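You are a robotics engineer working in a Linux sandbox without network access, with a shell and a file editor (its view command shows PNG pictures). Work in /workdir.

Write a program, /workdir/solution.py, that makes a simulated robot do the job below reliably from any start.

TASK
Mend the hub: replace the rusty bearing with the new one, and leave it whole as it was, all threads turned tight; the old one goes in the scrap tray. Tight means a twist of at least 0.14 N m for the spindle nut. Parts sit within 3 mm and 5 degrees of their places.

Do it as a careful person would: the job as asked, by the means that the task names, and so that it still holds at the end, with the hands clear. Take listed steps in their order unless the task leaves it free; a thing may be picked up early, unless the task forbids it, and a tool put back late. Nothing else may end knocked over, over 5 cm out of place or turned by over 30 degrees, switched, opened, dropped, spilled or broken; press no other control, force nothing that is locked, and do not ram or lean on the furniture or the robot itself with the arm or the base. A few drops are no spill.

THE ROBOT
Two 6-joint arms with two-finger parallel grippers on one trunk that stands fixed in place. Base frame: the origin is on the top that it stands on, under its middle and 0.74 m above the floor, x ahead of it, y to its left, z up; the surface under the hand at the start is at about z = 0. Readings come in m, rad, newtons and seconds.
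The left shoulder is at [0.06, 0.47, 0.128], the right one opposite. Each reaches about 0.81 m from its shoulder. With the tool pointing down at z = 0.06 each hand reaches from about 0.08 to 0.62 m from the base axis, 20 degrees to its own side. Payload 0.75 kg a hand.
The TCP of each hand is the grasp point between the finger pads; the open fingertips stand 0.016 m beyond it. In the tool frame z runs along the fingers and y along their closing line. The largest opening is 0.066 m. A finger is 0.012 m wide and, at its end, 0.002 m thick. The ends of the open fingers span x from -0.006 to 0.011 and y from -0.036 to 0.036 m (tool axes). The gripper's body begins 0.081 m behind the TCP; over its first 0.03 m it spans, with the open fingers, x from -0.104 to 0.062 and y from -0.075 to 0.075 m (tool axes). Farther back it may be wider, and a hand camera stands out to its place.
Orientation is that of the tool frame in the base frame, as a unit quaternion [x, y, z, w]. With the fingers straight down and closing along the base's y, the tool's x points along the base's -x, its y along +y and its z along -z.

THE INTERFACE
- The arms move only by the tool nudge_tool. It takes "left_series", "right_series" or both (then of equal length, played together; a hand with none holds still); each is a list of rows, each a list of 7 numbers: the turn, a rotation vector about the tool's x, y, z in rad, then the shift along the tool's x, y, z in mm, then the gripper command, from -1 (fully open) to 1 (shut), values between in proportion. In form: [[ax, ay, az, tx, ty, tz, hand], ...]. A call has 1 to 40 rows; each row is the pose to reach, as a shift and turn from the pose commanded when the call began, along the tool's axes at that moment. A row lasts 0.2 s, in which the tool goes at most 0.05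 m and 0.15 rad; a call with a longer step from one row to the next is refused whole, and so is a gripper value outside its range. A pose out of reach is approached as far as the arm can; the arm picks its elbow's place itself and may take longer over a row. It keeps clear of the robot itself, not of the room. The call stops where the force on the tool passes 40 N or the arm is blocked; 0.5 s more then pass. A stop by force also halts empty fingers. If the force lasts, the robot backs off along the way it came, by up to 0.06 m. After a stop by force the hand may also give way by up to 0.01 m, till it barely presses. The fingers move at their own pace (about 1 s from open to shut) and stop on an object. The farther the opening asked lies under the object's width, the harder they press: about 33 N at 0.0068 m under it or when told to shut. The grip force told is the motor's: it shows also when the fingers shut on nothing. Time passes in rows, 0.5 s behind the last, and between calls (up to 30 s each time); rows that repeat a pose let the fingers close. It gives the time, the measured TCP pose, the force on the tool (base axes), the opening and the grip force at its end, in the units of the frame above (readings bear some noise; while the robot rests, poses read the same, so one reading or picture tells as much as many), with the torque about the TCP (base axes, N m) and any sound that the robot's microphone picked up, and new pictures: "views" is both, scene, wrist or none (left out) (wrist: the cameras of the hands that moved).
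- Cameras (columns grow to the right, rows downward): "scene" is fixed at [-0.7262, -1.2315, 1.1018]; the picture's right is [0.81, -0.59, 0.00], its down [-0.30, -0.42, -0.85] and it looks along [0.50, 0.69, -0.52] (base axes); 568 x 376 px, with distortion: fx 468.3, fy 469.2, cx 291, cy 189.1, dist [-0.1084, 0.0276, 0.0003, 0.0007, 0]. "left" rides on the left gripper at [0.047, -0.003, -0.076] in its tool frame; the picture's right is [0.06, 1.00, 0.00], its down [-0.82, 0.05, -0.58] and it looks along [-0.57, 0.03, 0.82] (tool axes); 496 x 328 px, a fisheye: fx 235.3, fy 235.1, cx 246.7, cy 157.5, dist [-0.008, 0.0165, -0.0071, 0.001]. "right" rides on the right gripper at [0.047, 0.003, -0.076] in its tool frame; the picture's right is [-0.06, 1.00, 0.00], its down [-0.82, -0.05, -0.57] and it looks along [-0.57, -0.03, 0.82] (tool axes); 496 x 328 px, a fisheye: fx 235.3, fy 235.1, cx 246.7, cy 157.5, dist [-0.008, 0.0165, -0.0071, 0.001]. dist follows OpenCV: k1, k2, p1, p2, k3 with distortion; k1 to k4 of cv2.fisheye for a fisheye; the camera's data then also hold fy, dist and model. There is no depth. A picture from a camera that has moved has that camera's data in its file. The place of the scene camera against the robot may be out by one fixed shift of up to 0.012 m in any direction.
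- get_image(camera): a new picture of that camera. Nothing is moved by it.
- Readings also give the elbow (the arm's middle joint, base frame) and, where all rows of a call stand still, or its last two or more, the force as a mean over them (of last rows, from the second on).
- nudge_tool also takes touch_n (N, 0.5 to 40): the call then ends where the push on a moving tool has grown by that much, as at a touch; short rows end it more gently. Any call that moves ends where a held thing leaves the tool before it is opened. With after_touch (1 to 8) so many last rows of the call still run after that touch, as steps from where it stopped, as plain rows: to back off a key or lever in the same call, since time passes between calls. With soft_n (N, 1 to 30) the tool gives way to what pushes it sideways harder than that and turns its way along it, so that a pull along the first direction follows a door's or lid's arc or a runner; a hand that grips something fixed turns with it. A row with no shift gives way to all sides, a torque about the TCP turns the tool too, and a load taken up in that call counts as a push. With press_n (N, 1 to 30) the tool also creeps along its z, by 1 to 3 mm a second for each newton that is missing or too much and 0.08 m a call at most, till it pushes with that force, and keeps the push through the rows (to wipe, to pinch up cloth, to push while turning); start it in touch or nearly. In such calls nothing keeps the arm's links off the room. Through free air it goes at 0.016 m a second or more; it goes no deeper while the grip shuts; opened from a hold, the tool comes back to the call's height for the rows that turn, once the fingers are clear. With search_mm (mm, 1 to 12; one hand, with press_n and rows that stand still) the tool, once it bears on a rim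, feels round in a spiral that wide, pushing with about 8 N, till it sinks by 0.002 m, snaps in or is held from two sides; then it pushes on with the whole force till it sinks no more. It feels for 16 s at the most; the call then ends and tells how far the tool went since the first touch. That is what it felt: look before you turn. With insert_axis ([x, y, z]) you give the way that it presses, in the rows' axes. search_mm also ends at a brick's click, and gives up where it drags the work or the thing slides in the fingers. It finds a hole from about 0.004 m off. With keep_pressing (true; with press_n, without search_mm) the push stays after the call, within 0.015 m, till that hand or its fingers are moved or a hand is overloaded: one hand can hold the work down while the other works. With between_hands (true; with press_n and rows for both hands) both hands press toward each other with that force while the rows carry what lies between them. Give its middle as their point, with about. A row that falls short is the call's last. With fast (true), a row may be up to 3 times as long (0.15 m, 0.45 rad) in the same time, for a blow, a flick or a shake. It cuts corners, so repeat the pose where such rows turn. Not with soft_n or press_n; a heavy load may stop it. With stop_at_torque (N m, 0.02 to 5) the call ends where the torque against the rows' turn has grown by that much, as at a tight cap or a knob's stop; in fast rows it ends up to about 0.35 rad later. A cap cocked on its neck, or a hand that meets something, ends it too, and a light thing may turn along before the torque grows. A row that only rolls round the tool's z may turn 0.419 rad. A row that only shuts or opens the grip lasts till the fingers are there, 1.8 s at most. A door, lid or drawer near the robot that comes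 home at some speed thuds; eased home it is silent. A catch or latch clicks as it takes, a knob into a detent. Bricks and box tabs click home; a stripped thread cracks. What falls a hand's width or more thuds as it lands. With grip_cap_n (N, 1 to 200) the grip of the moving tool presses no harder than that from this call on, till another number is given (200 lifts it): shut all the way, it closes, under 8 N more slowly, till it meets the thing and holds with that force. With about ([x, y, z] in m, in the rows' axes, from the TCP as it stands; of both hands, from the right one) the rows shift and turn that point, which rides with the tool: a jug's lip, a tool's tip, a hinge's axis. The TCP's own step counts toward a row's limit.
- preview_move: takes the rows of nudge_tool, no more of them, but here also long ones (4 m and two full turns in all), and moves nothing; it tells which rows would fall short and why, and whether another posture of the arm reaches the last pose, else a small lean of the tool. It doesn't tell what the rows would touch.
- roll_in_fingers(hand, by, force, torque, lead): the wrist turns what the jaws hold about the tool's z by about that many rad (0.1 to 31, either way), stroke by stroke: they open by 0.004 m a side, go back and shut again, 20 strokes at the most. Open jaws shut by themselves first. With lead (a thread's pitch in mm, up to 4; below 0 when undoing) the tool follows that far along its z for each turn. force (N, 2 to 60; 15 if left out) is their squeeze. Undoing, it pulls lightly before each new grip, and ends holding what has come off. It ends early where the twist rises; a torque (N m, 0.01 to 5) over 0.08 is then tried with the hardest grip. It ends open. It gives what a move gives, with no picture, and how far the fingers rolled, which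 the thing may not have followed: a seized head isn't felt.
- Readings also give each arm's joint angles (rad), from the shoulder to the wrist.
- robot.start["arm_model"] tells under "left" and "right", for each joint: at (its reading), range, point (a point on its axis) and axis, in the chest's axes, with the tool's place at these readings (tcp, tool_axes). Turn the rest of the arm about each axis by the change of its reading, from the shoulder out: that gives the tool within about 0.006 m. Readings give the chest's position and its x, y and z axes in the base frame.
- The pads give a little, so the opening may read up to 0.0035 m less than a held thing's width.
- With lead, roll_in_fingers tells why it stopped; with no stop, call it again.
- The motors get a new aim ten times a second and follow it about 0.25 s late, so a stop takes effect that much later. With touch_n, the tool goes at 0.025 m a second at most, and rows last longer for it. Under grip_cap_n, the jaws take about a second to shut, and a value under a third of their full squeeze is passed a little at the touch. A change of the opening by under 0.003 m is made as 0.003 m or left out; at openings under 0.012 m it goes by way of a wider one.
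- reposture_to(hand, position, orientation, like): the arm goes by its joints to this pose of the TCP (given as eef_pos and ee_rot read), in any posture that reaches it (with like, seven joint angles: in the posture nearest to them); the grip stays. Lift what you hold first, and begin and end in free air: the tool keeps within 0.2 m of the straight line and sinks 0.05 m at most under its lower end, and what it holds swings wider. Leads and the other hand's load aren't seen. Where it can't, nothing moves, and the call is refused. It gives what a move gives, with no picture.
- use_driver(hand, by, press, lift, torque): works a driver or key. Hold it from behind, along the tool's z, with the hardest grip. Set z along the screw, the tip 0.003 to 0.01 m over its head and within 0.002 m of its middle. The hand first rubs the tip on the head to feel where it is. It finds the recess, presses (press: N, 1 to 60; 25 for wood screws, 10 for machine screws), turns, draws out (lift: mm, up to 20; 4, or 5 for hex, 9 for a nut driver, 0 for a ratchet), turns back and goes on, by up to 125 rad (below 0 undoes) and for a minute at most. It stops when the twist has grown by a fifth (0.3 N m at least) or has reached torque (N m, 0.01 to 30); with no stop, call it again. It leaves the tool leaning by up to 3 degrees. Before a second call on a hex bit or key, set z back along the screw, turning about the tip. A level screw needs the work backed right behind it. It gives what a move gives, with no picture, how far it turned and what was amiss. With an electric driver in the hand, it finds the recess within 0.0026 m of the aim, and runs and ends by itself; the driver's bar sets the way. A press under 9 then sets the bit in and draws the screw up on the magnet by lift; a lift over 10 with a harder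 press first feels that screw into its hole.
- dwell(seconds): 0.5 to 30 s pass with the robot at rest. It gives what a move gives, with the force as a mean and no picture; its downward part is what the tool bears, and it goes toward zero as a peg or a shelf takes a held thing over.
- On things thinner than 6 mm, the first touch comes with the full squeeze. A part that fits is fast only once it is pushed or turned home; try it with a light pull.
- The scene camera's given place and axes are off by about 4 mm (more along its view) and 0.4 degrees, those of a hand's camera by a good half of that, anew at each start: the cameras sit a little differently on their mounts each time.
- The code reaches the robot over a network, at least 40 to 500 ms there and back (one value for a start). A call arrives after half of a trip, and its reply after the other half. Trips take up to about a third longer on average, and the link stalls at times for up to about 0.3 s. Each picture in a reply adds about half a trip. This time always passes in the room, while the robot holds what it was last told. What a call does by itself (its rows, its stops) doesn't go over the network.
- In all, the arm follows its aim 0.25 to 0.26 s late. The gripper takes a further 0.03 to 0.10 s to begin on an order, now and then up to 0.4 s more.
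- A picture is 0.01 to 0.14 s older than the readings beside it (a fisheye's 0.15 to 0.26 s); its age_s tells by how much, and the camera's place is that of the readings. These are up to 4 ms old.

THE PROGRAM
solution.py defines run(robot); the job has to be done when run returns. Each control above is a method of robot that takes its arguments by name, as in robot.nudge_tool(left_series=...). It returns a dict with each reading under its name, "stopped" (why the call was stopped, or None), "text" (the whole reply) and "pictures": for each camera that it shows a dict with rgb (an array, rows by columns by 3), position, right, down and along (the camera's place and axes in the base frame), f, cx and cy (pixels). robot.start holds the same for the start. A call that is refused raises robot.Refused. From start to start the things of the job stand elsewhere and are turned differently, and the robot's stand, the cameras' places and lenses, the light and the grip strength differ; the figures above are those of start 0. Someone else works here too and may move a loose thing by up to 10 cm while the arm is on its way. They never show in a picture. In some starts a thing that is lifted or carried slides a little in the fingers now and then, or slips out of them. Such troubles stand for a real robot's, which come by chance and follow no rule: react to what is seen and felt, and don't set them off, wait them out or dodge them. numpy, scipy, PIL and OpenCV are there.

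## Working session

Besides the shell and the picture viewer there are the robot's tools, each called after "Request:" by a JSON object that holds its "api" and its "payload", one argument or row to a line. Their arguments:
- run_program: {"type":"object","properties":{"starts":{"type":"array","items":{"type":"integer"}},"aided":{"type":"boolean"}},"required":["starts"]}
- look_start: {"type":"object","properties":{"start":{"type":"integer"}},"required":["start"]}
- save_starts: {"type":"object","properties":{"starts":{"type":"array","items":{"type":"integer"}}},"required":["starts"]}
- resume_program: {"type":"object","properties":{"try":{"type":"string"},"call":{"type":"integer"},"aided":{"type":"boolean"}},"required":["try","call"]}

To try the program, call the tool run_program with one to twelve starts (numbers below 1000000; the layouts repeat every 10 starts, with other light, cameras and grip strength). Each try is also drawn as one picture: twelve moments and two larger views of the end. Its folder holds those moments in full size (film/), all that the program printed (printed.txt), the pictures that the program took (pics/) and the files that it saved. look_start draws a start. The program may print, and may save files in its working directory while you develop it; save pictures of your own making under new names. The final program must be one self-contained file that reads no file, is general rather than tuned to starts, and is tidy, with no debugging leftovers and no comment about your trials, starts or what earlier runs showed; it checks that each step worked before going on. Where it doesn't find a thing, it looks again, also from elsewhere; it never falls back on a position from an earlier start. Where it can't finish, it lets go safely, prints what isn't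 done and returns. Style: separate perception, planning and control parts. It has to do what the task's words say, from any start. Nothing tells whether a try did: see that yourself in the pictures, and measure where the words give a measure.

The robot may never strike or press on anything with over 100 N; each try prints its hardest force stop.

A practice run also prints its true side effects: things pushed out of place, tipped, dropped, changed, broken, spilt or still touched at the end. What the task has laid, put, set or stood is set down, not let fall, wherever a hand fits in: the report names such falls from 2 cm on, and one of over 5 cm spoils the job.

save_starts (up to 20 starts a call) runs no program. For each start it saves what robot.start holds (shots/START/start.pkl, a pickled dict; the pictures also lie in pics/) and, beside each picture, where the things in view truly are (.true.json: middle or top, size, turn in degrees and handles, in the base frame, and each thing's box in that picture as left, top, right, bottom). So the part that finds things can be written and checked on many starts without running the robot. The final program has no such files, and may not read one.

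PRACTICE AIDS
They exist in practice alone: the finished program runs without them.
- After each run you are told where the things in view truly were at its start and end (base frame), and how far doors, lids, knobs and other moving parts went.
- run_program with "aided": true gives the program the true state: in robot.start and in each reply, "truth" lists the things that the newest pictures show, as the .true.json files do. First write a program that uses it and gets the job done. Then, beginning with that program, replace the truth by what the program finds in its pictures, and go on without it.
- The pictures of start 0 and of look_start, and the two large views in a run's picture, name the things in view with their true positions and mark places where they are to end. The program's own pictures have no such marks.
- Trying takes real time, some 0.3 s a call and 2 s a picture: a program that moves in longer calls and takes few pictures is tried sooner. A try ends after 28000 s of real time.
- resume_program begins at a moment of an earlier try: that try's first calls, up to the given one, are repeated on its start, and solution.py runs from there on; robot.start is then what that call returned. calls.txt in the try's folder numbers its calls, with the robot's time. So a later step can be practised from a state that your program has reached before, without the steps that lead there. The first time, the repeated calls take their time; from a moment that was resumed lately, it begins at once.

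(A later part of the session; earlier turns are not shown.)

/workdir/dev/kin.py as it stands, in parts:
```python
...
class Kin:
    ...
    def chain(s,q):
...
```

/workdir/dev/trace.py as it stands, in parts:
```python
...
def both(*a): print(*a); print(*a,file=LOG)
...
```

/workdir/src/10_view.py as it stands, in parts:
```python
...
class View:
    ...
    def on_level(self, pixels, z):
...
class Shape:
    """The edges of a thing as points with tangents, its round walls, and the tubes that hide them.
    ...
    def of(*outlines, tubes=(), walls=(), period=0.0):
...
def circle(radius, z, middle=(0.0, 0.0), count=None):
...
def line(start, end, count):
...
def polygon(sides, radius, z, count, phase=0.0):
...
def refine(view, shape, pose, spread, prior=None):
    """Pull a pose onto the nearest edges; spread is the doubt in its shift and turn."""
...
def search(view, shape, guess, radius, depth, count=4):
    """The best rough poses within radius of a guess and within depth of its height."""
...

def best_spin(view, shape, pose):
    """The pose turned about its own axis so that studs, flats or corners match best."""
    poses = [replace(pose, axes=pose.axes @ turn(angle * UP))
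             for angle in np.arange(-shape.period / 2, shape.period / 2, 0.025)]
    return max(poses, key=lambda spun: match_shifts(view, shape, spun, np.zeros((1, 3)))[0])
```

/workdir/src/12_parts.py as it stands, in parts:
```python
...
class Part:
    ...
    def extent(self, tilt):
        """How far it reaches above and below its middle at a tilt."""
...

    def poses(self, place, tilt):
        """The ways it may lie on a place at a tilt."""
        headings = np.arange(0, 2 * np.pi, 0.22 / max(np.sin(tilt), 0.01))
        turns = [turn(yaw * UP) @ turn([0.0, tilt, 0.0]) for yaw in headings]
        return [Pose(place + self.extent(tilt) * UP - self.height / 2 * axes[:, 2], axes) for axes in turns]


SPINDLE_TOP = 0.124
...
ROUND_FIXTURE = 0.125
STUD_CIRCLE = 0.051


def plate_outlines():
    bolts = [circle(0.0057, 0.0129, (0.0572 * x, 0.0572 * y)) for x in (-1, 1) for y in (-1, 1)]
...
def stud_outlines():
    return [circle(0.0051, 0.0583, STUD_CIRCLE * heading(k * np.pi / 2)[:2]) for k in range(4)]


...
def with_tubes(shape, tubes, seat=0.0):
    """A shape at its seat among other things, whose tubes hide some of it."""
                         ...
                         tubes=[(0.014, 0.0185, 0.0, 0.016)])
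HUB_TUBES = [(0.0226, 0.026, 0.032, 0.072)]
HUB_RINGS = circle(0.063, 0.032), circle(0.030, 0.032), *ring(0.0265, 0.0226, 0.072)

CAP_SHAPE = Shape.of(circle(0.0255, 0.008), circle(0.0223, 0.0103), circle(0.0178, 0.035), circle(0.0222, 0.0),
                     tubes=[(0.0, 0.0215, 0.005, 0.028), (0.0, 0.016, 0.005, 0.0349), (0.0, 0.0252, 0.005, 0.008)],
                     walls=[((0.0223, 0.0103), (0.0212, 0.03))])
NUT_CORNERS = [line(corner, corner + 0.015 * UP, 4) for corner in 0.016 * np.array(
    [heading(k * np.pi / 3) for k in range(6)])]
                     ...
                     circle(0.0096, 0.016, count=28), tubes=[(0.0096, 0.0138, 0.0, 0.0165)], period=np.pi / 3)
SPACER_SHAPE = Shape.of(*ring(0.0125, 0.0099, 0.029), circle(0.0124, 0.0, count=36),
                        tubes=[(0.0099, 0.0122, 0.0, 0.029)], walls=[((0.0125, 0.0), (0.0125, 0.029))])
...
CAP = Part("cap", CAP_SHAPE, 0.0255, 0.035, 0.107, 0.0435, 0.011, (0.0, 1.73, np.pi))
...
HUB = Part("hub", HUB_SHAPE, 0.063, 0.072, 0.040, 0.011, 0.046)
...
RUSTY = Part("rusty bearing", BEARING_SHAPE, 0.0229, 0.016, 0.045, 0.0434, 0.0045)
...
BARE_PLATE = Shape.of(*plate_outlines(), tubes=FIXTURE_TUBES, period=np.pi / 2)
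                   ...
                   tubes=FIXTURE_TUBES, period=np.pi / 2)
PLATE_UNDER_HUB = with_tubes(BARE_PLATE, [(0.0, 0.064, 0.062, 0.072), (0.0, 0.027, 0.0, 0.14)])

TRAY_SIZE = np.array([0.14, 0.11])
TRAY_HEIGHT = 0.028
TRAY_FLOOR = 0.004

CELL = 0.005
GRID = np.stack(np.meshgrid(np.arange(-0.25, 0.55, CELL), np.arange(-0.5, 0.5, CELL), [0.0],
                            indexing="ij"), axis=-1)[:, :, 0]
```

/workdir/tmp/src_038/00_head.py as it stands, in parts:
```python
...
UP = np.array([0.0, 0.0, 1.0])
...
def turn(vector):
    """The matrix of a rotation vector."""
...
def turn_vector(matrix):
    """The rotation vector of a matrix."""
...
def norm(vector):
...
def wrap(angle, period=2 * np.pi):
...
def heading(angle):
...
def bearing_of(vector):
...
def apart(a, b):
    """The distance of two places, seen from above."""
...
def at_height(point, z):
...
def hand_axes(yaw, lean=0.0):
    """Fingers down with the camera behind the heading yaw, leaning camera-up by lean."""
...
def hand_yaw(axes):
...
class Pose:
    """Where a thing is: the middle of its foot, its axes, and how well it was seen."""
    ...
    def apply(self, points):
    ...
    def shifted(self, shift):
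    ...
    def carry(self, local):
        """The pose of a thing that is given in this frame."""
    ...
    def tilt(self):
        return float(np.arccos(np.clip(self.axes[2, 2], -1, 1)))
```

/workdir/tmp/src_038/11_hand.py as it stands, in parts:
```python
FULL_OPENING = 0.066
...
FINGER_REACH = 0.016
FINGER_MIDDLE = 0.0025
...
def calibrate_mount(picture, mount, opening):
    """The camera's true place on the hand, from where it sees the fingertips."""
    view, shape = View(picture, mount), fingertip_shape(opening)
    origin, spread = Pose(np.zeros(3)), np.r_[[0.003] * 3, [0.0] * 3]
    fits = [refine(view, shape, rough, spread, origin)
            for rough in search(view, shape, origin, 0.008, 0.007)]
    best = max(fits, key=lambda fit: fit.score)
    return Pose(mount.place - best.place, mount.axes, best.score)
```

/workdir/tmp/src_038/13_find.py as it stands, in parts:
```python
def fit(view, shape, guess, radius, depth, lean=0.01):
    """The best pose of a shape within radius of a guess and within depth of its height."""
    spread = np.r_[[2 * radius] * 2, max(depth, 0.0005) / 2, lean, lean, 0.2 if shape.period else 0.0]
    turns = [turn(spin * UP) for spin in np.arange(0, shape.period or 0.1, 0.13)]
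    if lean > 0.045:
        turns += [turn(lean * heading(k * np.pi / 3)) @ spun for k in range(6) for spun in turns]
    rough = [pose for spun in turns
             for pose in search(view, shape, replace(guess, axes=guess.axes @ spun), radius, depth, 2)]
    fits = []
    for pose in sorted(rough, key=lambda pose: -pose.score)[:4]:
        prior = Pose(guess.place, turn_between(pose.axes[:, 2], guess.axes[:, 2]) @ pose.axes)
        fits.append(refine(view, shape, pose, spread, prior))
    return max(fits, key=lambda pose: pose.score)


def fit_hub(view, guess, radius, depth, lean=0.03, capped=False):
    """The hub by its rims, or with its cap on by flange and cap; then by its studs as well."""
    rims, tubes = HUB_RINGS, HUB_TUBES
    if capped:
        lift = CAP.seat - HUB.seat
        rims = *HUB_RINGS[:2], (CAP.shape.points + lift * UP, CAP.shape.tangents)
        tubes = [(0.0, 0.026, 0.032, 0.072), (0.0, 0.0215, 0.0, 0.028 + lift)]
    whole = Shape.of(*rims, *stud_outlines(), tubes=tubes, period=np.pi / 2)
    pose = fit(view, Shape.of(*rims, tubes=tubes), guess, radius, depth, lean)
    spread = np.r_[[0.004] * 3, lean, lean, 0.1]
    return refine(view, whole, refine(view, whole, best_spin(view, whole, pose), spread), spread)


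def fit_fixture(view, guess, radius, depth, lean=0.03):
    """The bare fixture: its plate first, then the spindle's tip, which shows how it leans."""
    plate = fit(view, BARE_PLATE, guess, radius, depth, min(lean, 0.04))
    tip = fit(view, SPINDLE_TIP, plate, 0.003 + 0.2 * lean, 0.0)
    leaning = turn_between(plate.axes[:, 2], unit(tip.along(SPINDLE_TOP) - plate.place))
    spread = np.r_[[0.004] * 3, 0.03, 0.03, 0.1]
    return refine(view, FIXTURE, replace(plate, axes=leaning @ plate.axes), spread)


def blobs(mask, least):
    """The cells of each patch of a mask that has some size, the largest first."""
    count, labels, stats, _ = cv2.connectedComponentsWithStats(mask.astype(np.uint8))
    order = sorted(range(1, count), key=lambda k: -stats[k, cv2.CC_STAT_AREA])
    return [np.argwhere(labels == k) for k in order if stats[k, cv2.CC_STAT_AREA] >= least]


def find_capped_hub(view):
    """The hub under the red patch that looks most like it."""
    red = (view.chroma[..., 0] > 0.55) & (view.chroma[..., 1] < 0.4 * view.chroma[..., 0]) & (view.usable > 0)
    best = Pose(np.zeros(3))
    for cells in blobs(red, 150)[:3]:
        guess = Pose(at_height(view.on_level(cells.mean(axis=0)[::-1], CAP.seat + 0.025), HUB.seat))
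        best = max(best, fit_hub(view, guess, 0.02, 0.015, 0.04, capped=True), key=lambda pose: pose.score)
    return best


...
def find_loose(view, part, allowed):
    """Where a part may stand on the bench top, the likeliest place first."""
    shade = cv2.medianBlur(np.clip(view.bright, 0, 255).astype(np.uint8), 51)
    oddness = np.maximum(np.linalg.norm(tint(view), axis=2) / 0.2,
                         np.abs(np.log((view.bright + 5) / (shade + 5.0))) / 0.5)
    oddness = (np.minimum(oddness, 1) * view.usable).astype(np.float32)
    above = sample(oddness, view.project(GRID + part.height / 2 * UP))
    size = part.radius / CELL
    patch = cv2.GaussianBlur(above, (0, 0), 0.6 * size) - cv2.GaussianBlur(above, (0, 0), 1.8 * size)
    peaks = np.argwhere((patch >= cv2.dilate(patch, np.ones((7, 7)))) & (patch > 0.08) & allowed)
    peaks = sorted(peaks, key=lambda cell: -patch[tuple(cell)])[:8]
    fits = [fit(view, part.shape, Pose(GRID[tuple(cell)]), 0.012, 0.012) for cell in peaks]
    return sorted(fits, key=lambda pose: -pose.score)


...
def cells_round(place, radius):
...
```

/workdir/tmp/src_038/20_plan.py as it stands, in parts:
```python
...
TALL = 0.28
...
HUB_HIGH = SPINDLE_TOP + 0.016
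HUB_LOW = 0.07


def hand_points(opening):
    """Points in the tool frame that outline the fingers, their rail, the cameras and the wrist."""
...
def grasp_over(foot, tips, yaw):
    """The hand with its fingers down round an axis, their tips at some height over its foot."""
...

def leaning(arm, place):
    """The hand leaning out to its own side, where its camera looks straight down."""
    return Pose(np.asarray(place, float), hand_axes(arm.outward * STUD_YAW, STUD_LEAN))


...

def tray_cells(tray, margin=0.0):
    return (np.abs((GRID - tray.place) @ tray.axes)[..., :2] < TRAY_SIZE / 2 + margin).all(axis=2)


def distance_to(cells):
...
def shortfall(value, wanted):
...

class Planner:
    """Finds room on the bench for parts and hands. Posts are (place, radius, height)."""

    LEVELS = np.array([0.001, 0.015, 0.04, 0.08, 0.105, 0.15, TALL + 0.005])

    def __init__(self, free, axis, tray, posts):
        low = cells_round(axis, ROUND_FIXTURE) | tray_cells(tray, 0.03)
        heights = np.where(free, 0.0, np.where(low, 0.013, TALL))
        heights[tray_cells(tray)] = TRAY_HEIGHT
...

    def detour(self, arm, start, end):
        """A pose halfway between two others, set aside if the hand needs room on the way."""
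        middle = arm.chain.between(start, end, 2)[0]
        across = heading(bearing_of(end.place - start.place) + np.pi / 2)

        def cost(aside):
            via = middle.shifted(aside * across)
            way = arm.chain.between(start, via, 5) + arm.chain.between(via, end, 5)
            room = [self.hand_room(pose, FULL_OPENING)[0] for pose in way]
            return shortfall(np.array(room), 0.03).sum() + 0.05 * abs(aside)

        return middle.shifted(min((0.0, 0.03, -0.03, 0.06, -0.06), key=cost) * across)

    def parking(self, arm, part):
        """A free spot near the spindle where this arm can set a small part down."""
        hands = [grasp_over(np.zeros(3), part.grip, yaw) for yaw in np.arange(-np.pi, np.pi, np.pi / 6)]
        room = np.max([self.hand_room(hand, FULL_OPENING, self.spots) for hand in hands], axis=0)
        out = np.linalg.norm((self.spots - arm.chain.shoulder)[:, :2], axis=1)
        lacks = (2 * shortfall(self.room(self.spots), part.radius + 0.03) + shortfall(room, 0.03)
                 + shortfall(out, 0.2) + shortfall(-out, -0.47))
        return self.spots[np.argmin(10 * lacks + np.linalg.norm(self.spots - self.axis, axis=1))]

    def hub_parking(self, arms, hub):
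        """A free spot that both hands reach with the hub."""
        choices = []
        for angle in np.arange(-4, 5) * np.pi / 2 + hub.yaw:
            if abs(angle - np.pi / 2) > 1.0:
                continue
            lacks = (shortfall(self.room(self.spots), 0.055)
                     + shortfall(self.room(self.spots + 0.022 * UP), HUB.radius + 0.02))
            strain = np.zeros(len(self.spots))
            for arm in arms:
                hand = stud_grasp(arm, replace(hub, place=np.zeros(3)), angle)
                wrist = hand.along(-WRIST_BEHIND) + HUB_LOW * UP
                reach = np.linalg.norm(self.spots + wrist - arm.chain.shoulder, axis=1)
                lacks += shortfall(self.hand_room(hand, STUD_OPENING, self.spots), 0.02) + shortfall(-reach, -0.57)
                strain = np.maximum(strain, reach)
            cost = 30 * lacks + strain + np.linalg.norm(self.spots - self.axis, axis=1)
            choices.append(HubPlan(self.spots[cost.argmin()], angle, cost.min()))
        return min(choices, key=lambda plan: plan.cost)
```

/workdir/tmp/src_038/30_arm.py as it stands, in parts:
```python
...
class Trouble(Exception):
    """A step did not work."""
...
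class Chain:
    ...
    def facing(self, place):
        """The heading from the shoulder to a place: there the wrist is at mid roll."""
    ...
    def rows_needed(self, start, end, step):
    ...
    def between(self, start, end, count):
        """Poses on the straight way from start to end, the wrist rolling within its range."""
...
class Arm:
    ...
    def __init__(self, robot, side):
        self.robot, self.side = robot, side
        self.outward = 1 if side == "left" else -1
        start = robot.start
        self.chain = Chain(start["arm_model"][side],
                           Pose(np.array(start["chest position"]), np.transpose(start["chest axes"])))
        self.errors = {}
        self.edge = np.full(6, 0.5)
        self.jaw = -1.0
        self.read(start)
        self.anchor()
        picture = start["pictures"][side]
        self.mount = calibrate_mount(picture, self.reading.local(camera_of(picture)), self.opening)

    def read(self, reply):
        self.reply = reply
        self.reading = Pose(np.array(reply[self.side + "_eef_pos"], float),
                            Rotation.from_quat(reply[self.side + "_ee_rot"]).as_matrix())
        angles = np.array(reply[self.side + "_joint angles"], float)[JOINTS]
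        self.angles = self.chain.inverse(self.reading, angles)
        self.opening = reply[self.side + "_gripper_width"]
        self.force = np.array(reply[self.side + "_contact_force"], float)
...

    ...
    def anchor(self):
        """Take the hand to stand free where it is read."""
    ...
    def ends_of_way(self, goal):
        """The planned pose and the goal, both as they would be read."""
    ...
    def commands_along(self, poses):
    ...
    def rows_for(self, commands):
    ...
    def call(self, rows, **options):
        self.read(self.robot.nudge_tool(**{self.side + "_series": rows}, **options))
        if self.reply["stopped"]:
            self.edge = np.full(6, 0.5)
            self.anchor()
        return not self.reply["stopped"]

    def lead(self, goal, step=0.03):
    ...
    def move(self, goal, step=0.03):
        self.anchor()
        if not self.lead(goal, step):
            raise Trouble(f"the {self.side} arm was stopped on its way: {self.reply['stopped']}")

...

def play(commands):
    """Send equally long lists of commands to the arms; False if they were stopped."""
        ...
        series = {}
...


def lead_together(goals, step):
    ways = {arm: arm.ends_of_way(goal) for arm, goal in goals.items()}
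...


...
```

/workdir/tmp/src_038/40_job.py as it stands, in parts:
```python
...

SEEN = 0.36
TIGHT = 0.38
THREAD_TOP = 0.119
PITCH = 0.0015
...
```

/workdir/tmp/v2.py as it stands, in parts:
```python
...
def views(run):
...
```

```bash
cd /workdir && cat runs/038_start*/printed.txt runs/039_start*/trace.txt | grep '!!' | cut -c1-170 | sed -E 's/^ *[0-9]+ +//; s/[0-9.]+/N/g' | sort | uniq -c | sort -rn | head -20; grep -c snap runs/038_start*/printed.txt | tr '\n' ' ' | sed 's/runs.038_//g; s/.printed.txt//g'; echo; grep -n -A14 '> seek' runs/039_start21/trace.txt | cut -c1-150 | head -5; tail -22 runs/039_start21/trace.txt | cut -c1-150; tail -8 runs/039_start16/trace.txt | cut -c1-220
```

```text
     22 !! None heard: pop
     15 !! None heard: snap
      6 !! stopped in row N (left hand): the torque grew by the amount asked; the commanded pose is now the measured one stopped in row N (left hand): the torque grew b
      5 !! None the left tool went since the first touch: [N, -N, -N]
      4 !! stopped in row N (left hand): it sank and bears again, or is held from two sides; the commanded pose is now the measured one the left tool went since the firs
      1 !! stopped in row N (right hand): the held thing left the tool; the commanded pose is now the measured one stopped in row N (right hand): the held thing left the 
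      1 !! stopped in row N (right hand): the held thing left the tool; the commanded pose is now the measured one stopped in row N (right hand): the held thing left the
      1 !! stopped in row N (right hand): the force on the tool passed its limit at N N (the readings are from after the stop); the commanded pose is now the measured one
      1 !! stopped in row N (right hand): it sank and bears again, or is held from two sides; the commanded pose is now the measured one the right tool went since the fi
      1 !! stopped in row N (left hand): the held thing left the tool; the commanded pose is now the measured one stopped in row N (left hand): the held thing left the to
      1 !! stopped in row N (left hand): the held thing left the tool; the commanded pose is now the measured one heard: thud stopped in row N (left hand): the held thin
      1 !! None the right tool went since the first touch: [N, N, -N]
      1 !! None the left tool went since the first touch: [N, N, -N]
      1 !! None the left tool went since the first touch: [-N, N, -N]
start0:1 start1:1 start2:1 start3:1 start4:1 start5:1 start6:1 start7:1 start8:1 start9:1 
338: 332    > seek right new bearing
339- 333     . settle n1  r [  23.2 -180.7  213.3] off[-1.5 -1.  -2.7] F[ 1.  0. -7.] Tz0.01 w0.0661
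340- 334     > spotted () new bearing
341- 334      ~ find_loose pic 334 P([ -7.5 -83.7  -0.6] tilt 0.0 yaw 0 s0.47) new bearing d[-5.5  0.3 -0.6] t0 y-67.0
342- 334     < spotted P([ -7.5 -83.7   0. ] tilt 0.0 yaw 0 s0.00)
 339    . settle n2  r [ -9.5 -82.3  77.4] off[ 0.1 -0.1  0.4] F[-0.  2.  5.] Tz-0.04 w0.0661
 340    ~ fit pic 340 P([ -6.8 -84.8   0.2] tilt 0.1 yaw 0 s0.46) new bearing d[-4.8 -0.8  0.2] t0 y-67.0
 345    . settle n5  r [ -9.6 -83.2  76.2] off[-0.7  0.1 34. ] F[-0.  2.  4.] Tz-0.07 w0.0661
 346    ~ fit pic 346 P([ -6.9 -84.9   0.2] tilt 0.2 yaw 0 s0.51) new bearing d[-4.9 -0.9  0.2] t0 y-67.0
 351    . settle n5  r [ -9.6 -83.7  75.5] off[-0.7 -0.3 54.8] F[-0.  0.  4.] Tz-0.02 w0.0661
 352    . jaws n1  r [-10.  -84.1  75.1] off[-1.1 -0.7 54.4] F[-1. -2.  2.] Tz0.00 w0.0000
 353    . jaws n1  r [ -9.7 -84.1  74.9] off[-0.8 -0.7 54.2] F[ 1. -4.  1.] Tz0.01 w0.0661
 354    . settle n1  r [-10.1 -82.8  78.8] off[-1.2  0.6  1.6] F[ 0. -1. -8.] Tz0.06 w0.0661
 355    ~ fit pic 355 P([ -6.9 -84.9   1. ] tilt 0.1 yaw 0 s0.48) new bearing d[-4.9 -0.9  1. ] t0 y-67.0
 360    . settle n5  r [-10.7 -79.9  78.3] off[-1.8  3.5 35.3] F[-1.  5.  4.] Tz0.01 w0.0661
 361    ~ fit pic 361 P([ -6.5 -84.9   0.6] tilt 0.1 yaw 0 s0.47) new bearing d[-4.5 -0.9  0.6] t0 y-67.0
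 366    . settle n5  r [-10.9 -80.4  77.4] off[-2.4  3.1 56.2] F[-1.  2.  3.] Tz-0.02 w0.0661
 367    . jaws n1  r [-10.7 -81.   76.5] off[-2.2  2.5 55.3] F[-0. -2.  0.] Tz0.03 w0.0000
 368    . jaws n1  r [-10.8 -81.2  76.5] off[-2.3  2.3 55.3] F[-1. -4. -0.] Tz0.00 w0.0655
 369    . settle n1  r [-10.3 -82.7  78.6] off[-1.8  0.8  0.9] F[-2.  2. -6.] Tz0.02 w0.0655
 370    ~ fit pic 370 P([ -6.7 -84.9   1.9] tilt 0.2 yaw 0 s0.48) new bearing d[-4.7 -0.9  1.9] t0 y-67.0
 375    . settle n5  r [ -8.5 -82.2  74.9] off[ 0.3  1.2 31. ] F[0. 1. 4.] Tz-0.05 w0.0655
 376    ~ fit pic 376 P([ -6.8 -85.1   0.7] tilt 0.1 yaw 0 s0.48) new bearing d[-4.8 -1.1  0.7] t0 y-67.0
 381    . settle n5  r [ -8.4 -82.8  73.8] off[ 0.5  0.8 52.6] F[0. 0. 3.] Tz-0.01 w0.0655
 382    . jaws n1  r [ -8.2 -82.4  73.4] off[ 0.7  1.2 52.2] F[0. 2. 4.] Tz-0.02 w0.0000
 383    . jaws n1  r [ -8.2 -82.4  73.4] off[ 0.7  1.2 52.2] F[-0. -1.  0.] Tz0.01 w0.0655
=== TROUBLE 7 383 the new bearing could not be picked up
 431    . jaws n1  l [165.  209.8  50.3] off[-0.3  2.5 -1.6] F[-3.  4.  2.] Tz0.25 w0.0110
 432    . jaws n1  r [233.  130.8  48.3] off[-0.3 -1.  -2.4] F[ -4. -12.   2.] Tz-0.07 w0.0112
 432   < grip_hub {left:[0.1, -2.2, 1.6] right:[0.7, 0.8, 2.2]}
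 433   . carry n1  l [162.8 211.9  55.5] off[-2.2  2.1 -6.8] F[  1.  -6. -18.] Tz0.06 w0.0110 r [228.8 129.7  49.9] off[ -4.2  -1.1 -10.4] F[ -1.   2. -12.] Tz-0.03 w0.0110
 434   . carry n1  l [164.3 210.5  84.4] off[-2.5  2.3 -7.7] F[  2.  -3. -18.] Tz0.26 w0.0110 r [233.  129.5  78. ] off[ -4.6  -1.9 -15.7] F[ -3.  -1. -14.] Tz-0.01 w0.0110
 435   . carry n1  l [166.3 212.1 118. ] off[-4.4  1.1 -9.7] F[  0.  -5. -19.] Tz-0.01 w0.0110 r [234.9 128.8 110.2] off[ -1.6  -1.2 -24.8] F[  3.  12. -13.] Tz-0.05 w0.0110
 436   !! stopped in row 3 (right hand): the force on the tool passed its limit at 40 N (the readings are from after the stop); the commanded pose is now the measured one stopped in row 3 (right hand): the force on the t
=== TROUBLE 9 436 the hands were stopped with the hub
```

```bash
cd /workdir && python3 - <<'E'
f='src/12_parts.py'; s=open(f).read()
a=s.index('NUT_CORNERS'); b=s.index('SPACER_SHAPE =')
s=s[:a]+'''NUT_CORNERS = [line(corner + 0.003 * UP, corner + 0.013 * UP, 3)
               for corner in (0.0162 * heading(k * np.pi / 3) for k in range(6))]
NUT_SHAPE = Shape.of(*polygon(6, 0.0162, 0.0163, 7), *polygon(6, 0.0159, 0.0012, 5), *NUT_CORNERS,
                     circle(0.0096, 0.016, count=28), tubes=[(0.0096, 0.0133, 0.0, 0.016)], period=np.pi / 3)
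'''+s[b:]
s=s.replace('''PLATE_UNDER_HUB = with_tubes(BARE_PLATE, [(0.0, 0.064, 0.062, 0.072), (0.0, 0.027, 0.0, 0.14)])
''','')
s=s.replace('''STUD_CIRCLE = 0.051
''','''STUD_CIRCLE = 0.051
STUD_TOP = 0.0583
FLANGE_TOP = 0.032
''')
s=s.replace("circle(0.0051, 0.0583,","circle(0.0051, STUD_TOP,").replace("[(0.0226, 0.026, 0.032, 0.072)]","[(0.0226, 0.026, FLANGE_TOP, 0.072)]").replace("circle(0.063, 0.032), circle(0.030, 0.032)","circle(0.063, FLANGE_TOP), circle(0.030, FLANGE_TOP)")
s=s.replace('''    def poses(self, place, tilt):''','''    def span(self, pose):
        """The heights of its lowest and its highest point."""
        return self.middle(pose)[2] + self.extent(pose.tilt) * np.array([-1, 1])

    def poses(self, place, tilt):''')
open(f,'w').write(s)

f='src/10_view.py'; s=open(f).read()
s=s.replace('''def best_spin(view, shape, pose):
    """The pose turned about its own axis so that studs, flats or corners match best."""
    poses = [replace(pose, axes=pose.axes @ turn(angle * UP))
             for angle in np.arange(-shape.period / 2, shape.period / 2, 0.025)]
''','''def best_spin(view, shape, pose, spin):
    """The pose turned about its own axis by up to spin, so that the shape matches best."""
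    poses = [replace(pose, axes=pose.axes @ turn(angle * UP)) for angle in np.arange(-spin, spin, 0.025)]
''')
open(f,'w').write(s)

f='src/00_head.py'; s=open(f).read()
s=s.replace('''        return float(np.arccos(np.clip(self.axes[2, 2], -1, 1)))
''','''        return float(np.arccos(np.clip(self.axes[2, 2], -1, 1)))


def best_of(poses):
    return max(poses, key=lambda pose: pose.score, default=Pose(np.zeros(3)))
''')
open(f,'w').write(s)

f='src/11_hand.py'; s=open(f).read()
s=s.replace('''    fits = [refine(view, shape, rough, spread, origin)
            for rough in search(view, shape, origin, 0.008, 0.007)]
    best = max(fits, key=lambda fit: fit.score)
''','''    best = best_of(refine(view, shape, rough, spread, origin) for rough in search(view, shape, origin, 0.008, 0.007))
''')
open(f,'w').write(s)

f='src/13_find.py'; s=open(f).read()
s=s.replace('''CELL = 0.005
''','''SEEN = 0.36
CELL = 0.005
''')
s=s.replace("lean, lean, 0.2 if shape.period else 0.0]","lean, lean, 0.2]")
s=s.replace('''    return max(fits, key=lambda pose: pose.score)


def fit_hub(view, guess, radius, depth, lean=0.03, capped=False):''','''    return best_of(fits)


def fit_hub(view, guess, radius, depth, lean=0.03, spin=np.pi / 4, capped=False):''')
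s=s.replace("[(0.0, 0.026, 0.032, 0.072),","[(0.0, 0.026, FLANGE_TOP, 0.072),")
s=s.replace('''        lift = CAP.seat - HUB.seat
        rims = *HUB_RINGS[:2], (CAP.shape.points + lift * UP, CAP.shape.tangents)
''','''        lift = CAP.seat - HUB.seat
        rims = *HUB_RINGS[:2], *((points + lift * UP, tangents) for points, tangents in CAP_RINGS)
''')
s=s.replace('''    spread = np.r_[[0.004] * 3, lean, lean, 0.1]
    return refine(view, whole, refine(view, whole, best_spin(view, whole, pose), spread), spread)
''','''    spread = np.r_[[0.004] * 3, lean, lean, 0.1]
    return refine(view, whole, refine(view, whole, best_spin(view, whole, pose, spin), spread), spread)


def fit_part(view, part, guess, radius, depth, lean=0.02):
    """A part near a guess. Only where it stands upright is it tried at every spin."""
    if part is HUB:
        return fit_hub(view, guess, radius, depth)
    return fit(view, part.shape if guess.tilt < 1 else replace(part.shape, period=0.0), guess, radius, depth, lean)


def fit_twice(views, part, guesses, radius, depth):
    """The pose of a part that two views agree on best; its score is that of both."""
    fits = sorted((fit_part(views[0], part, guess, radius, depth, 0.04) for guess in guesses),
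                  key=lambda pose: -pose.score)
    shape = replace(part.shape, period=0.0)
    pairs = [(first, fit(views[1], shape, first, 0.002, 0.002, 0.04)) for first in fits[:12]]
    return best_of(replace(first, score=np.sqrt(first.score * second.score)) for first, second in pairs)
''')
s=s.replace('''    best = Pose(np.zeros(3))
    for cells in blobs(red, 150)[:3]:
        guess = Pose(at_height(view.on_level(cells.mean(axis=0)[::-1], CAP.seat + 0.025), HUB.seat))
        best = max(best, fit_hub(view, guess, 0.02, 0.015, 0.04, capped=True), key=lambda pose: pose.score)
    return best
''','''    places = [view.on_level(cells.mean(axis=0)[::-1], CAP.seat + 0.025) for cells in blobs(red, 150)[:3]]
    return best_of(fit_hub(view, Pose(at_height(place, HUB.seat)), 0.02, 0.015, 0.04, capped=True) for place in places)
''')
s=s.replace('''    """Where a part may stand on the bench top, the likeliest place first."""''','''    """Where a part may stand or lie on the bench top."""''')
s=s.replace('''    fits = [fit(view, part.shape, Pose(GRID[tuple(cell)]), 0.012, 0.012) for cell in peaks]
    return sorted(fits, key=lambda pose: -pose.score)
''','''    return [best_of(fit_part(view, part, guess, 0.012, 0.012, 0.01)
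                    for tilt in part.rests for guess in part.poses(GRID[tuple(cell)], tilt)[::2]) for cell in peaks]
''')
open(f,'w').write(s)
f='src/12_parts.py'; s=open(f).read()
s=s.replace('''CAP_SHAPE = Shape.of(circle(0.0255, 0.008), circle(0.0223, 0.0103), circle(0.0178, 0.035), circle(0.0222, 0.0),
                     tubes=[(0.0, 0.0215, 0.005, 0.028), (0.0, 0.016, 0.005, 0.0349), (0.0, 0.0252, 0.005, 0.008)],
                     walls=[((0.0223, 0.0103), (0.0212, 0.03))])
''','''CAP_RINGS = circle(0.0255, 0.008), circle(0.0223, 0.0103), circle(0.0178, 0.035)
CAP_SHAPE = Shape.of(*CAP_RINGS, circle(0.0222, 0.0), walls=[((0.0223, 0.0103), (0.0212, 0.03))],
                     tubes=[(0.0, 0.0215, 0.005, 0.028), (0.0, 0.016, 0.005, 0.0349), (0.0, 0.0252, 0.005, 0.008)])
''')
open(f,'w').write(s)

f='src/20_plan.py'; s=open(f).read()
s=s.replace('''HUB_LOW = 0.07
''','''HUB_LOW = 0.07
LEAN_RANGE = -0.75, 0.6
ASKEW = 0.15
''')
s=s.replace('''def leaning(arm, place):''','''def grasp_round(part, pose, yaw, lean):
    """The hand with its fingertips just past the middle of a part."""
    axes = hand_axes(yaw, lean)
    past = part.height / 2 - part.grip + 0.003 * np.sin(pose.tilt)
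    return Pose(part.middle(pose) + axes @ [-FINGER_MIDDLE, 0.0, past - FINGER_REACH], axes)


def squared(part, pose, yaw):
    """The nearest yaw at which the jaws meet a part squarely: across its axis, or on its flats."""
    if np.sin(pose.tilt) > ASKEW:
        return yaw + wrap(bearing_of(pose.axes[:, 2]) - yaw, np.pi)
    return yaw + wrap(pose.yaw - np.pi / 2 - yaw, part.shape.period) if part.shape.period else yaw


@dataclass
class Load:
    """A part in the fingers: its pose in the tool frame, and the opening at which it is held."""
    part: Part
    pose: Pose
    width: float

    @property
    def lean(self):
        """How the hand has to lean for the part to stand upright."""
        return float(np.arctan2(self.pose.axes[0, 2], -self.pose.axes[2, 2]))

    def hand_over(self, place, yaw, tilt=0.0):
        """The hand that holds the part with its lowest point at a place, as upright as it can or at a tilt."""
        axes = hand_axes(yaw, np.clip(self.lean * (abs(self.lean) > 0.05) + tilt, *LEAN_RANGE))
        middle = place + self.part.extent(Pose(place, axes).carry(self.pose).tilt) * UP
        return Pose(middle - axes @ self.part.middle(self.pose), axes)


def leaning(arm, place):''')
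s=s.replace('''def tray_cells(''','''def posts_of(part, pose):
    """The room that a part takes, as upright posts."""
    if part is not HUB:
        return [(part.middle(pose), part.radius + 0.005, max(part.span(pose)[1], 0.02))]
    studs = [pose.apply(STUD_CIRCLE * heading(k * np.pi / 2)) for k in range(4)]
    return [(place, radius, pose.place[2] + height) for place, radius, height in
            [(pose.place, HUB.radius + 0.003, FLANGE_TOP), (pose.place, 0.03, HUB.height),
             *((stud, 0.009, STUD_TOP) for stud in studs)]]


def tray_cells(''')
a=s.index('class Planner:'); b=s.index('    def detour(')
s=s[:a]+'''class Bench:
    """What is known of the bench: the spindle's foot, the bare wood, the tray, and where the parts are."""

    def __init__(self):
        self.axis = self.free = self.tray = self.hub_plan = None
        self.places = {}

    def seat(self, part):
        return Pose(self.axis + part.seat * UP)

    def on_bench(self, part):
        return part in self.places and part.span(self.places[part])[0] < 0.02

    def threaded(self, part):
        """Whether a part is upright round the spindle."""
        pose = self.places.get(part)
        return pose is not None and pose.tilt < ASKEW and apart(pose.place, self.axis) < 0.005

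    def seated(self, part):
        return self.threaded(part) and abs(self.places[part].place[2] - part.seat) < 0.005

    def top(self):
        """The height of the highest thing on the spindle."""
        return max([SPINDLE_TOP] + [part.span(pose)[1] for part, pose in self.places.items()])

    def planner(self, without=(), posts=()):
        taken = [post for part, pose in self.places.items() if part not in without for post in posts_of(part, pose)]
        return Planner(self.free, self.axis, self.tray, [*taken, *posts])

    def parking(self, arms, part):
        """A spot for a small part that leaves room for the hub."""
        kept = [] if self.on_bench(HUB) else [(self.hub_plan.spot, HUB.radius + 0.01, HUB.height)]
        return self.planner(posts=kept).parking(arms, part)


class Planner:
    """Finds room on the bench for parts and hands. Posts are (place, radius, height)."""

    LEVELS = np.array([0.001, 0.015, 0.036, 0.05, 0.075, 0.101, 0.115, 0.15, TALL + 0.005])

    def __init__(self, free, axis, tray, posts):
        low = cells_round(axis, ROUND_FIXTURE) | tray_cells(tray, 0.03)
        heights = np.where(free, 0.0, np.where(low, 0.013, TALL))
        heights[tray_cells(tray)] = TRAY_HEIGHT
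        heights[tray_cells(tray, -0.012)] = TRAY_FLOOR
        fixed = [(np.zeros(3), 0.04, 2 * TALL), (axis, 0.025, RUSTY.seat), (axis, 0.012, SPINDLE_TOP)]
        for place, radius, height in fixed + posts:
            heights = np.maximum(heights, height * cells_round(place, radius))
        self.axis = axis
        self.distances = np.array([distance_to(heights >= level) - distance_to(heights < level)
                                   for level in self.LEVELS])
        self.spots = GRID[::2, ::2][self.distances[0, ::2, ::2] > 0.025]

    def room(self, points):
        """How far each point is from the nearest thing that stands higher than it."""
        cells = np.round((points - GRID[0, 0])[..., :2] / CELL).astype(int)
        cells = np.clip(cells, 0, np.array(GRID.shape[:2]) - 1)
        level = np.maximum(np.searchsorted(self.LEVELS, points[..., 2] - 0.005) - 1, 0)
        return self.distances[level, cells[..., 0], cells[..., 1]]

    def hand_room(self, pose, opening, shifts=np.zeros((1, 3))):
        return self.room(pose.apply(hand_points(opening)) + shifts[:, None]).min(axis=1)

    def awkwardness(self, arm, hand, opening):
        """How much room a hand lacks, and a little for a wrist that is far from mid roll."""
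        lacks = shortfall(self.room(hand.apply(hand_points(opening))), 0.035)
        roll = abs(wrap(hand_yaw(hand.axes) - arm.chain.facing(hand.place)))
        return lacks.max() + lacks.mean() + 0.003 * roll + 0.1 * shortfall(-roll, -2.6)

    def roomiest(self, arm, place, hand_at, opening):
        """Of the hand's poses over a place at all yaws, the one with the most room."""
        return min((hand_at(arm.chain.facing(place) + roll) for roll in ROLLS),
                   key=lambda hand: self.awkwardness(arm, hand, opening))

    def grasp(self, arm, part, pose, opening, failed):
        """The yaw and lean at which to take a part: along its axis if there is room, and not as it has failed."""
        choices = []
        for roll in ROLLS:
            yaw = squared(part, pose, arm.chain.facing(pose.place) + roll)
            along = np.arctan2(pose.axes[:, 2] @ heading(yaw), pose.axes[2, 2]) * (pose.tilt > ASKEW)
            for lean in (np.clip(along, *LEAN_RANGE), 0.0, -0.35, 0.3, *LEAN_RANGE):
                hand = grasp_round(part, pose, yaw, lean)
                cost = self.awkwardness(arm, hand, opening) + 0.02 * abs(lean - along) + 0.015 * (lean != along)
                cost += sum(0.05 * shortfall(norm(turn_vector(hand.axes @ axes.T)), 0.6) for axes in failed)
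                choices.append((cost, yaw, lean))
        return min(choices)[1:]

'''+s[b:]
s=s.replace('''ASKEW = 0.15
''','''ROLLS = np.radians(np.arange(-135, 136, 15))
ASKEW = 0.15
''')
a=s.index('    def parking(self, arm, part):'); b=s.index('    def hub_parking')
s=s[:a]+'''    def parking(self, arms, part):
        """A free spot near the spindle where these arms reach a small part."""
        hands = [grasp_over(np.zeros(3), part.grip, yaw) for yaw in np.arange(-np.pi, np.pi, np.pi / 6)]
        room = np.max([self.hand_room(hand, FULL_OPENING, self.spots) for hand in hands], axis=0)
        lacks = 2 * shortfall(self.room(self.spots), part.radius + 0.03) + shortfall(room, 0.03)
        for arm in arms:
            out = np.linalg.norm((self.spots - arm.chain.shoulder)[:, :2], axis=1)
            lacks += shortfall(out, 0.2) + shortfall(-out, -0.47 if len(arms) == 1 else -0.53)
        return self.spots[np.argmin(10 * lacks + np.linalg.norm(self.spots - self.axis, axis=1))]

'''+s[b:]
s=s.replace('''            cost = 30 * lacks + strain + np.linalg.norm(self.spots - self.axis, axis=1)
''','''            cost = 30 * lacks + strain + 8 * shortfall(-strain, -0.525) + np.linalg.norm(self.spots - self.axis, axis=1)
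''')
open(f,'w').write(s)

f='src/30_arm.py'; s=open(f).read()
s=s.replace('''        self.jaw = -1.0
        self.read(start)''','''        self.jaw = -1.0
        self.heard = ""
        self.read(start)''')
s=s.replace('''        self.reply = reply
        self.reading =''','''        self.stopped = reply.get("stopped")
        self.heard += " ".join(line for line in reply.get("text", "").splitlines() if line.startswith("heard"))
        self.reading =''')
s=s.replace('''        self.read(self.robot.nudge_tool(**{self.side + "_series": rows}, **options))
        if self.reply["stopped"]:
            self.edge = np.full(6, 0.5)
            self.anchor()
        return not self.reply["stopped"]
''','''        return send({self: rows}, **options)
''')
s=s.replace("{self.reply['stopped']}","{self.stopped}")
s=s.replace('''            self.anchor()
            commands, nearer = [], self.chain.between(self.pose, goal, 4)[2 if norm(off.place) < 0.003 else 3]
            for pose in (nearer.shifted(0.012 * UP), nearer):
                commands += self.commands_along(self.chain.between(*self.ends_of_way(pose), 3))
                commands.append(commands[-1])
            if not play({self: commands[:-1]}):
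                raise Trouble(f"the {self.side} arm was stopped: {self.stopped}")
''','''            self.anchor()
            commands, nearer = [], self.chain.between(self.pose, goal, 4)[2 if norm(off.place) < 0.003 else 3]
            for pose in (nearer.shifted(0.012 * UP), nearer):
                ends = self.ends_of_way(pose)
                commands += self.commands_along(self.chain.between(*ends, max(self.chain.rows_needed(*ends, step), 3)))
                commands.append(commands[-1])
            if not play({self: commands[:-1]}):
                raise Trouble(f"the {self.side} arm was stopped: {self.stopped}")
        if norm(self.pose.place - goal.place) > 0.006 + 2 * within:
            raise Trouble(f"the {self.side} hand does not get to its place")
''')
a=s.index('def play(commands):'); b=s.index('def lead_together')
s=s[:a]+'''def send(rows, **options):
    """One call with rows for one arm or both; False if it was stopped or refused."""
    arms = list(rows)
    robot = arms[0].robot
    try:
        reply = robot.nudge_tool(**{arm.side + "_series": rows[arm] for arm in arms}, **options)
    except robot.Refused as refusal:
        reply = {**robot.dwell(seconds=0.5), "stopped": str(refusal)}
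    for arm in arms:
        arm.read(reply)
        if arm.stopped:
            arm.edge = np.full(6, 0.5)
            arm.anchor()
    return not reply["stopped"]


def play(commands):
    """Send equally long lists of commands to the arms; False if they were stopped."""
    for first in range(0, len(next(iter(commands.values()))), 38):
        rows = {arm: arm.rows_for(poses[first:first + 38]) for arm, poses in commands.items()}
        if not send({arm: series + series[-1:] * 2 for arm, series in rows.items()}):
            return False
    return True


'''+s[b:]
open(f,'w').write(s)
E
python3 - <<'E'
import pickle
S=pickle.load(open('/workdir/shots/0/start.pkl','rb')); print([k for k in S if not k.startswith(('left','right'))]); print(repr(S.get('text'))[:200])
E
grep -m2 -n "heard" runs/039_start20/trace.txt
```

```text
['stopped', 'text', 'time_s', 'chest position', 'chest axes', 'pictures', 'arm_model']
'time_s: 0.0\nleft_eef_pos: [0.3026, 0.2894, 0.2942]\nleft_ee_rot: [0.0, 1.0, 0.002, -0.003]\nleft_contact_force: [-0.4, -0.2, -0.2]\nleft_torque: [-0.04, 0.0, 0.01]\nleft_gripper_width: 0.066\nleft_g
45:  39     !! None heard: pop
606: 652   !! None heard: snap
```

```bash
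cd /workdir && cat > tmp/v6.py <<'E'
exec(open('dev/vlib.py').read())
import collections
R=collections.defaultdict(list)
for run in sorted(glob.glob('runs/03[89]_start*')):
    if not os.path.exists(run+'/fits.pkl'): continue
    for e in pickle.load(open(run+'/fits.pkl','rb')):
        if e['name']!='fit' or e['args'][2]!=0.004 or e['args'][3]!=0.003: continue
        g=Pose(**e['args'][1]); o=Pose(**e['pose']); c=Pose(**e['camera']); y=c.axes[:,0]; x=np.cross(y,-UP)
        d=o.place-g.place; n=len(e['args'][0]['points']); z=e['args'][0]['points'][:,2].max()
        R[n,round(z,3)].append((run[-2:],round(1000*d@x,1),round(1000*d@y,1),round(1000*d[2],1),round(np.degrees(o.tilt),1),round(o.score,2)))
for k,r in R.items():
    a=np.array([x[1:] for x in r]); m=np.median(a,0); print(k,len(r),'median',m,'sd',a.std(0).round(2))
    print('    ',[tuple(map(str,x)) for x,b in zip(r,a) if (np.abs(b-m)>[1.8,1.2,2,4,.15]).any()])
E
python3 tmp/v6.py | tr -d "'"
```

```text
(156, np.float64(0.035)) 37 median [0.   0.1  0.2  0.3  0.64] sd [0.38 0.16 0.6  0.21 0.03]
     []
(100, np.float64(0.016)) 37 median [0.3  0.   0.2  0.4  0.46] sd [0.48 0.25 0.3  0.2  0.04]
     []
(76, np.float64(0.003)) 39 median [0.3 0.1 0.3 0.3 0.5] sd [0.34 0.19 0.31 0.23 0.06]
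     [(21, 0.6, 0.2, -0.1, 0.1, 0.35)]
(112, np.float64(0.029)) 39 median [-0.1   0.   -0.1   0.4   0.57] sd [0.57 0.12 0.44 0.21 0.03]
     []
(130, np.float64(0.016)) 39 median [-0.6   0.1  -0.2   0.2   0.58] sd [0.87 0.21 0.68 0.15 0.06]
     [(t2, -2.8, 0.1, -1.8, 0.2, 0.6), (t7, 0.2, -0.2, -1.5, 0.4, 0.41), (17, 1.4, 1.1, -0.5, 0.2, 0.38)]
```

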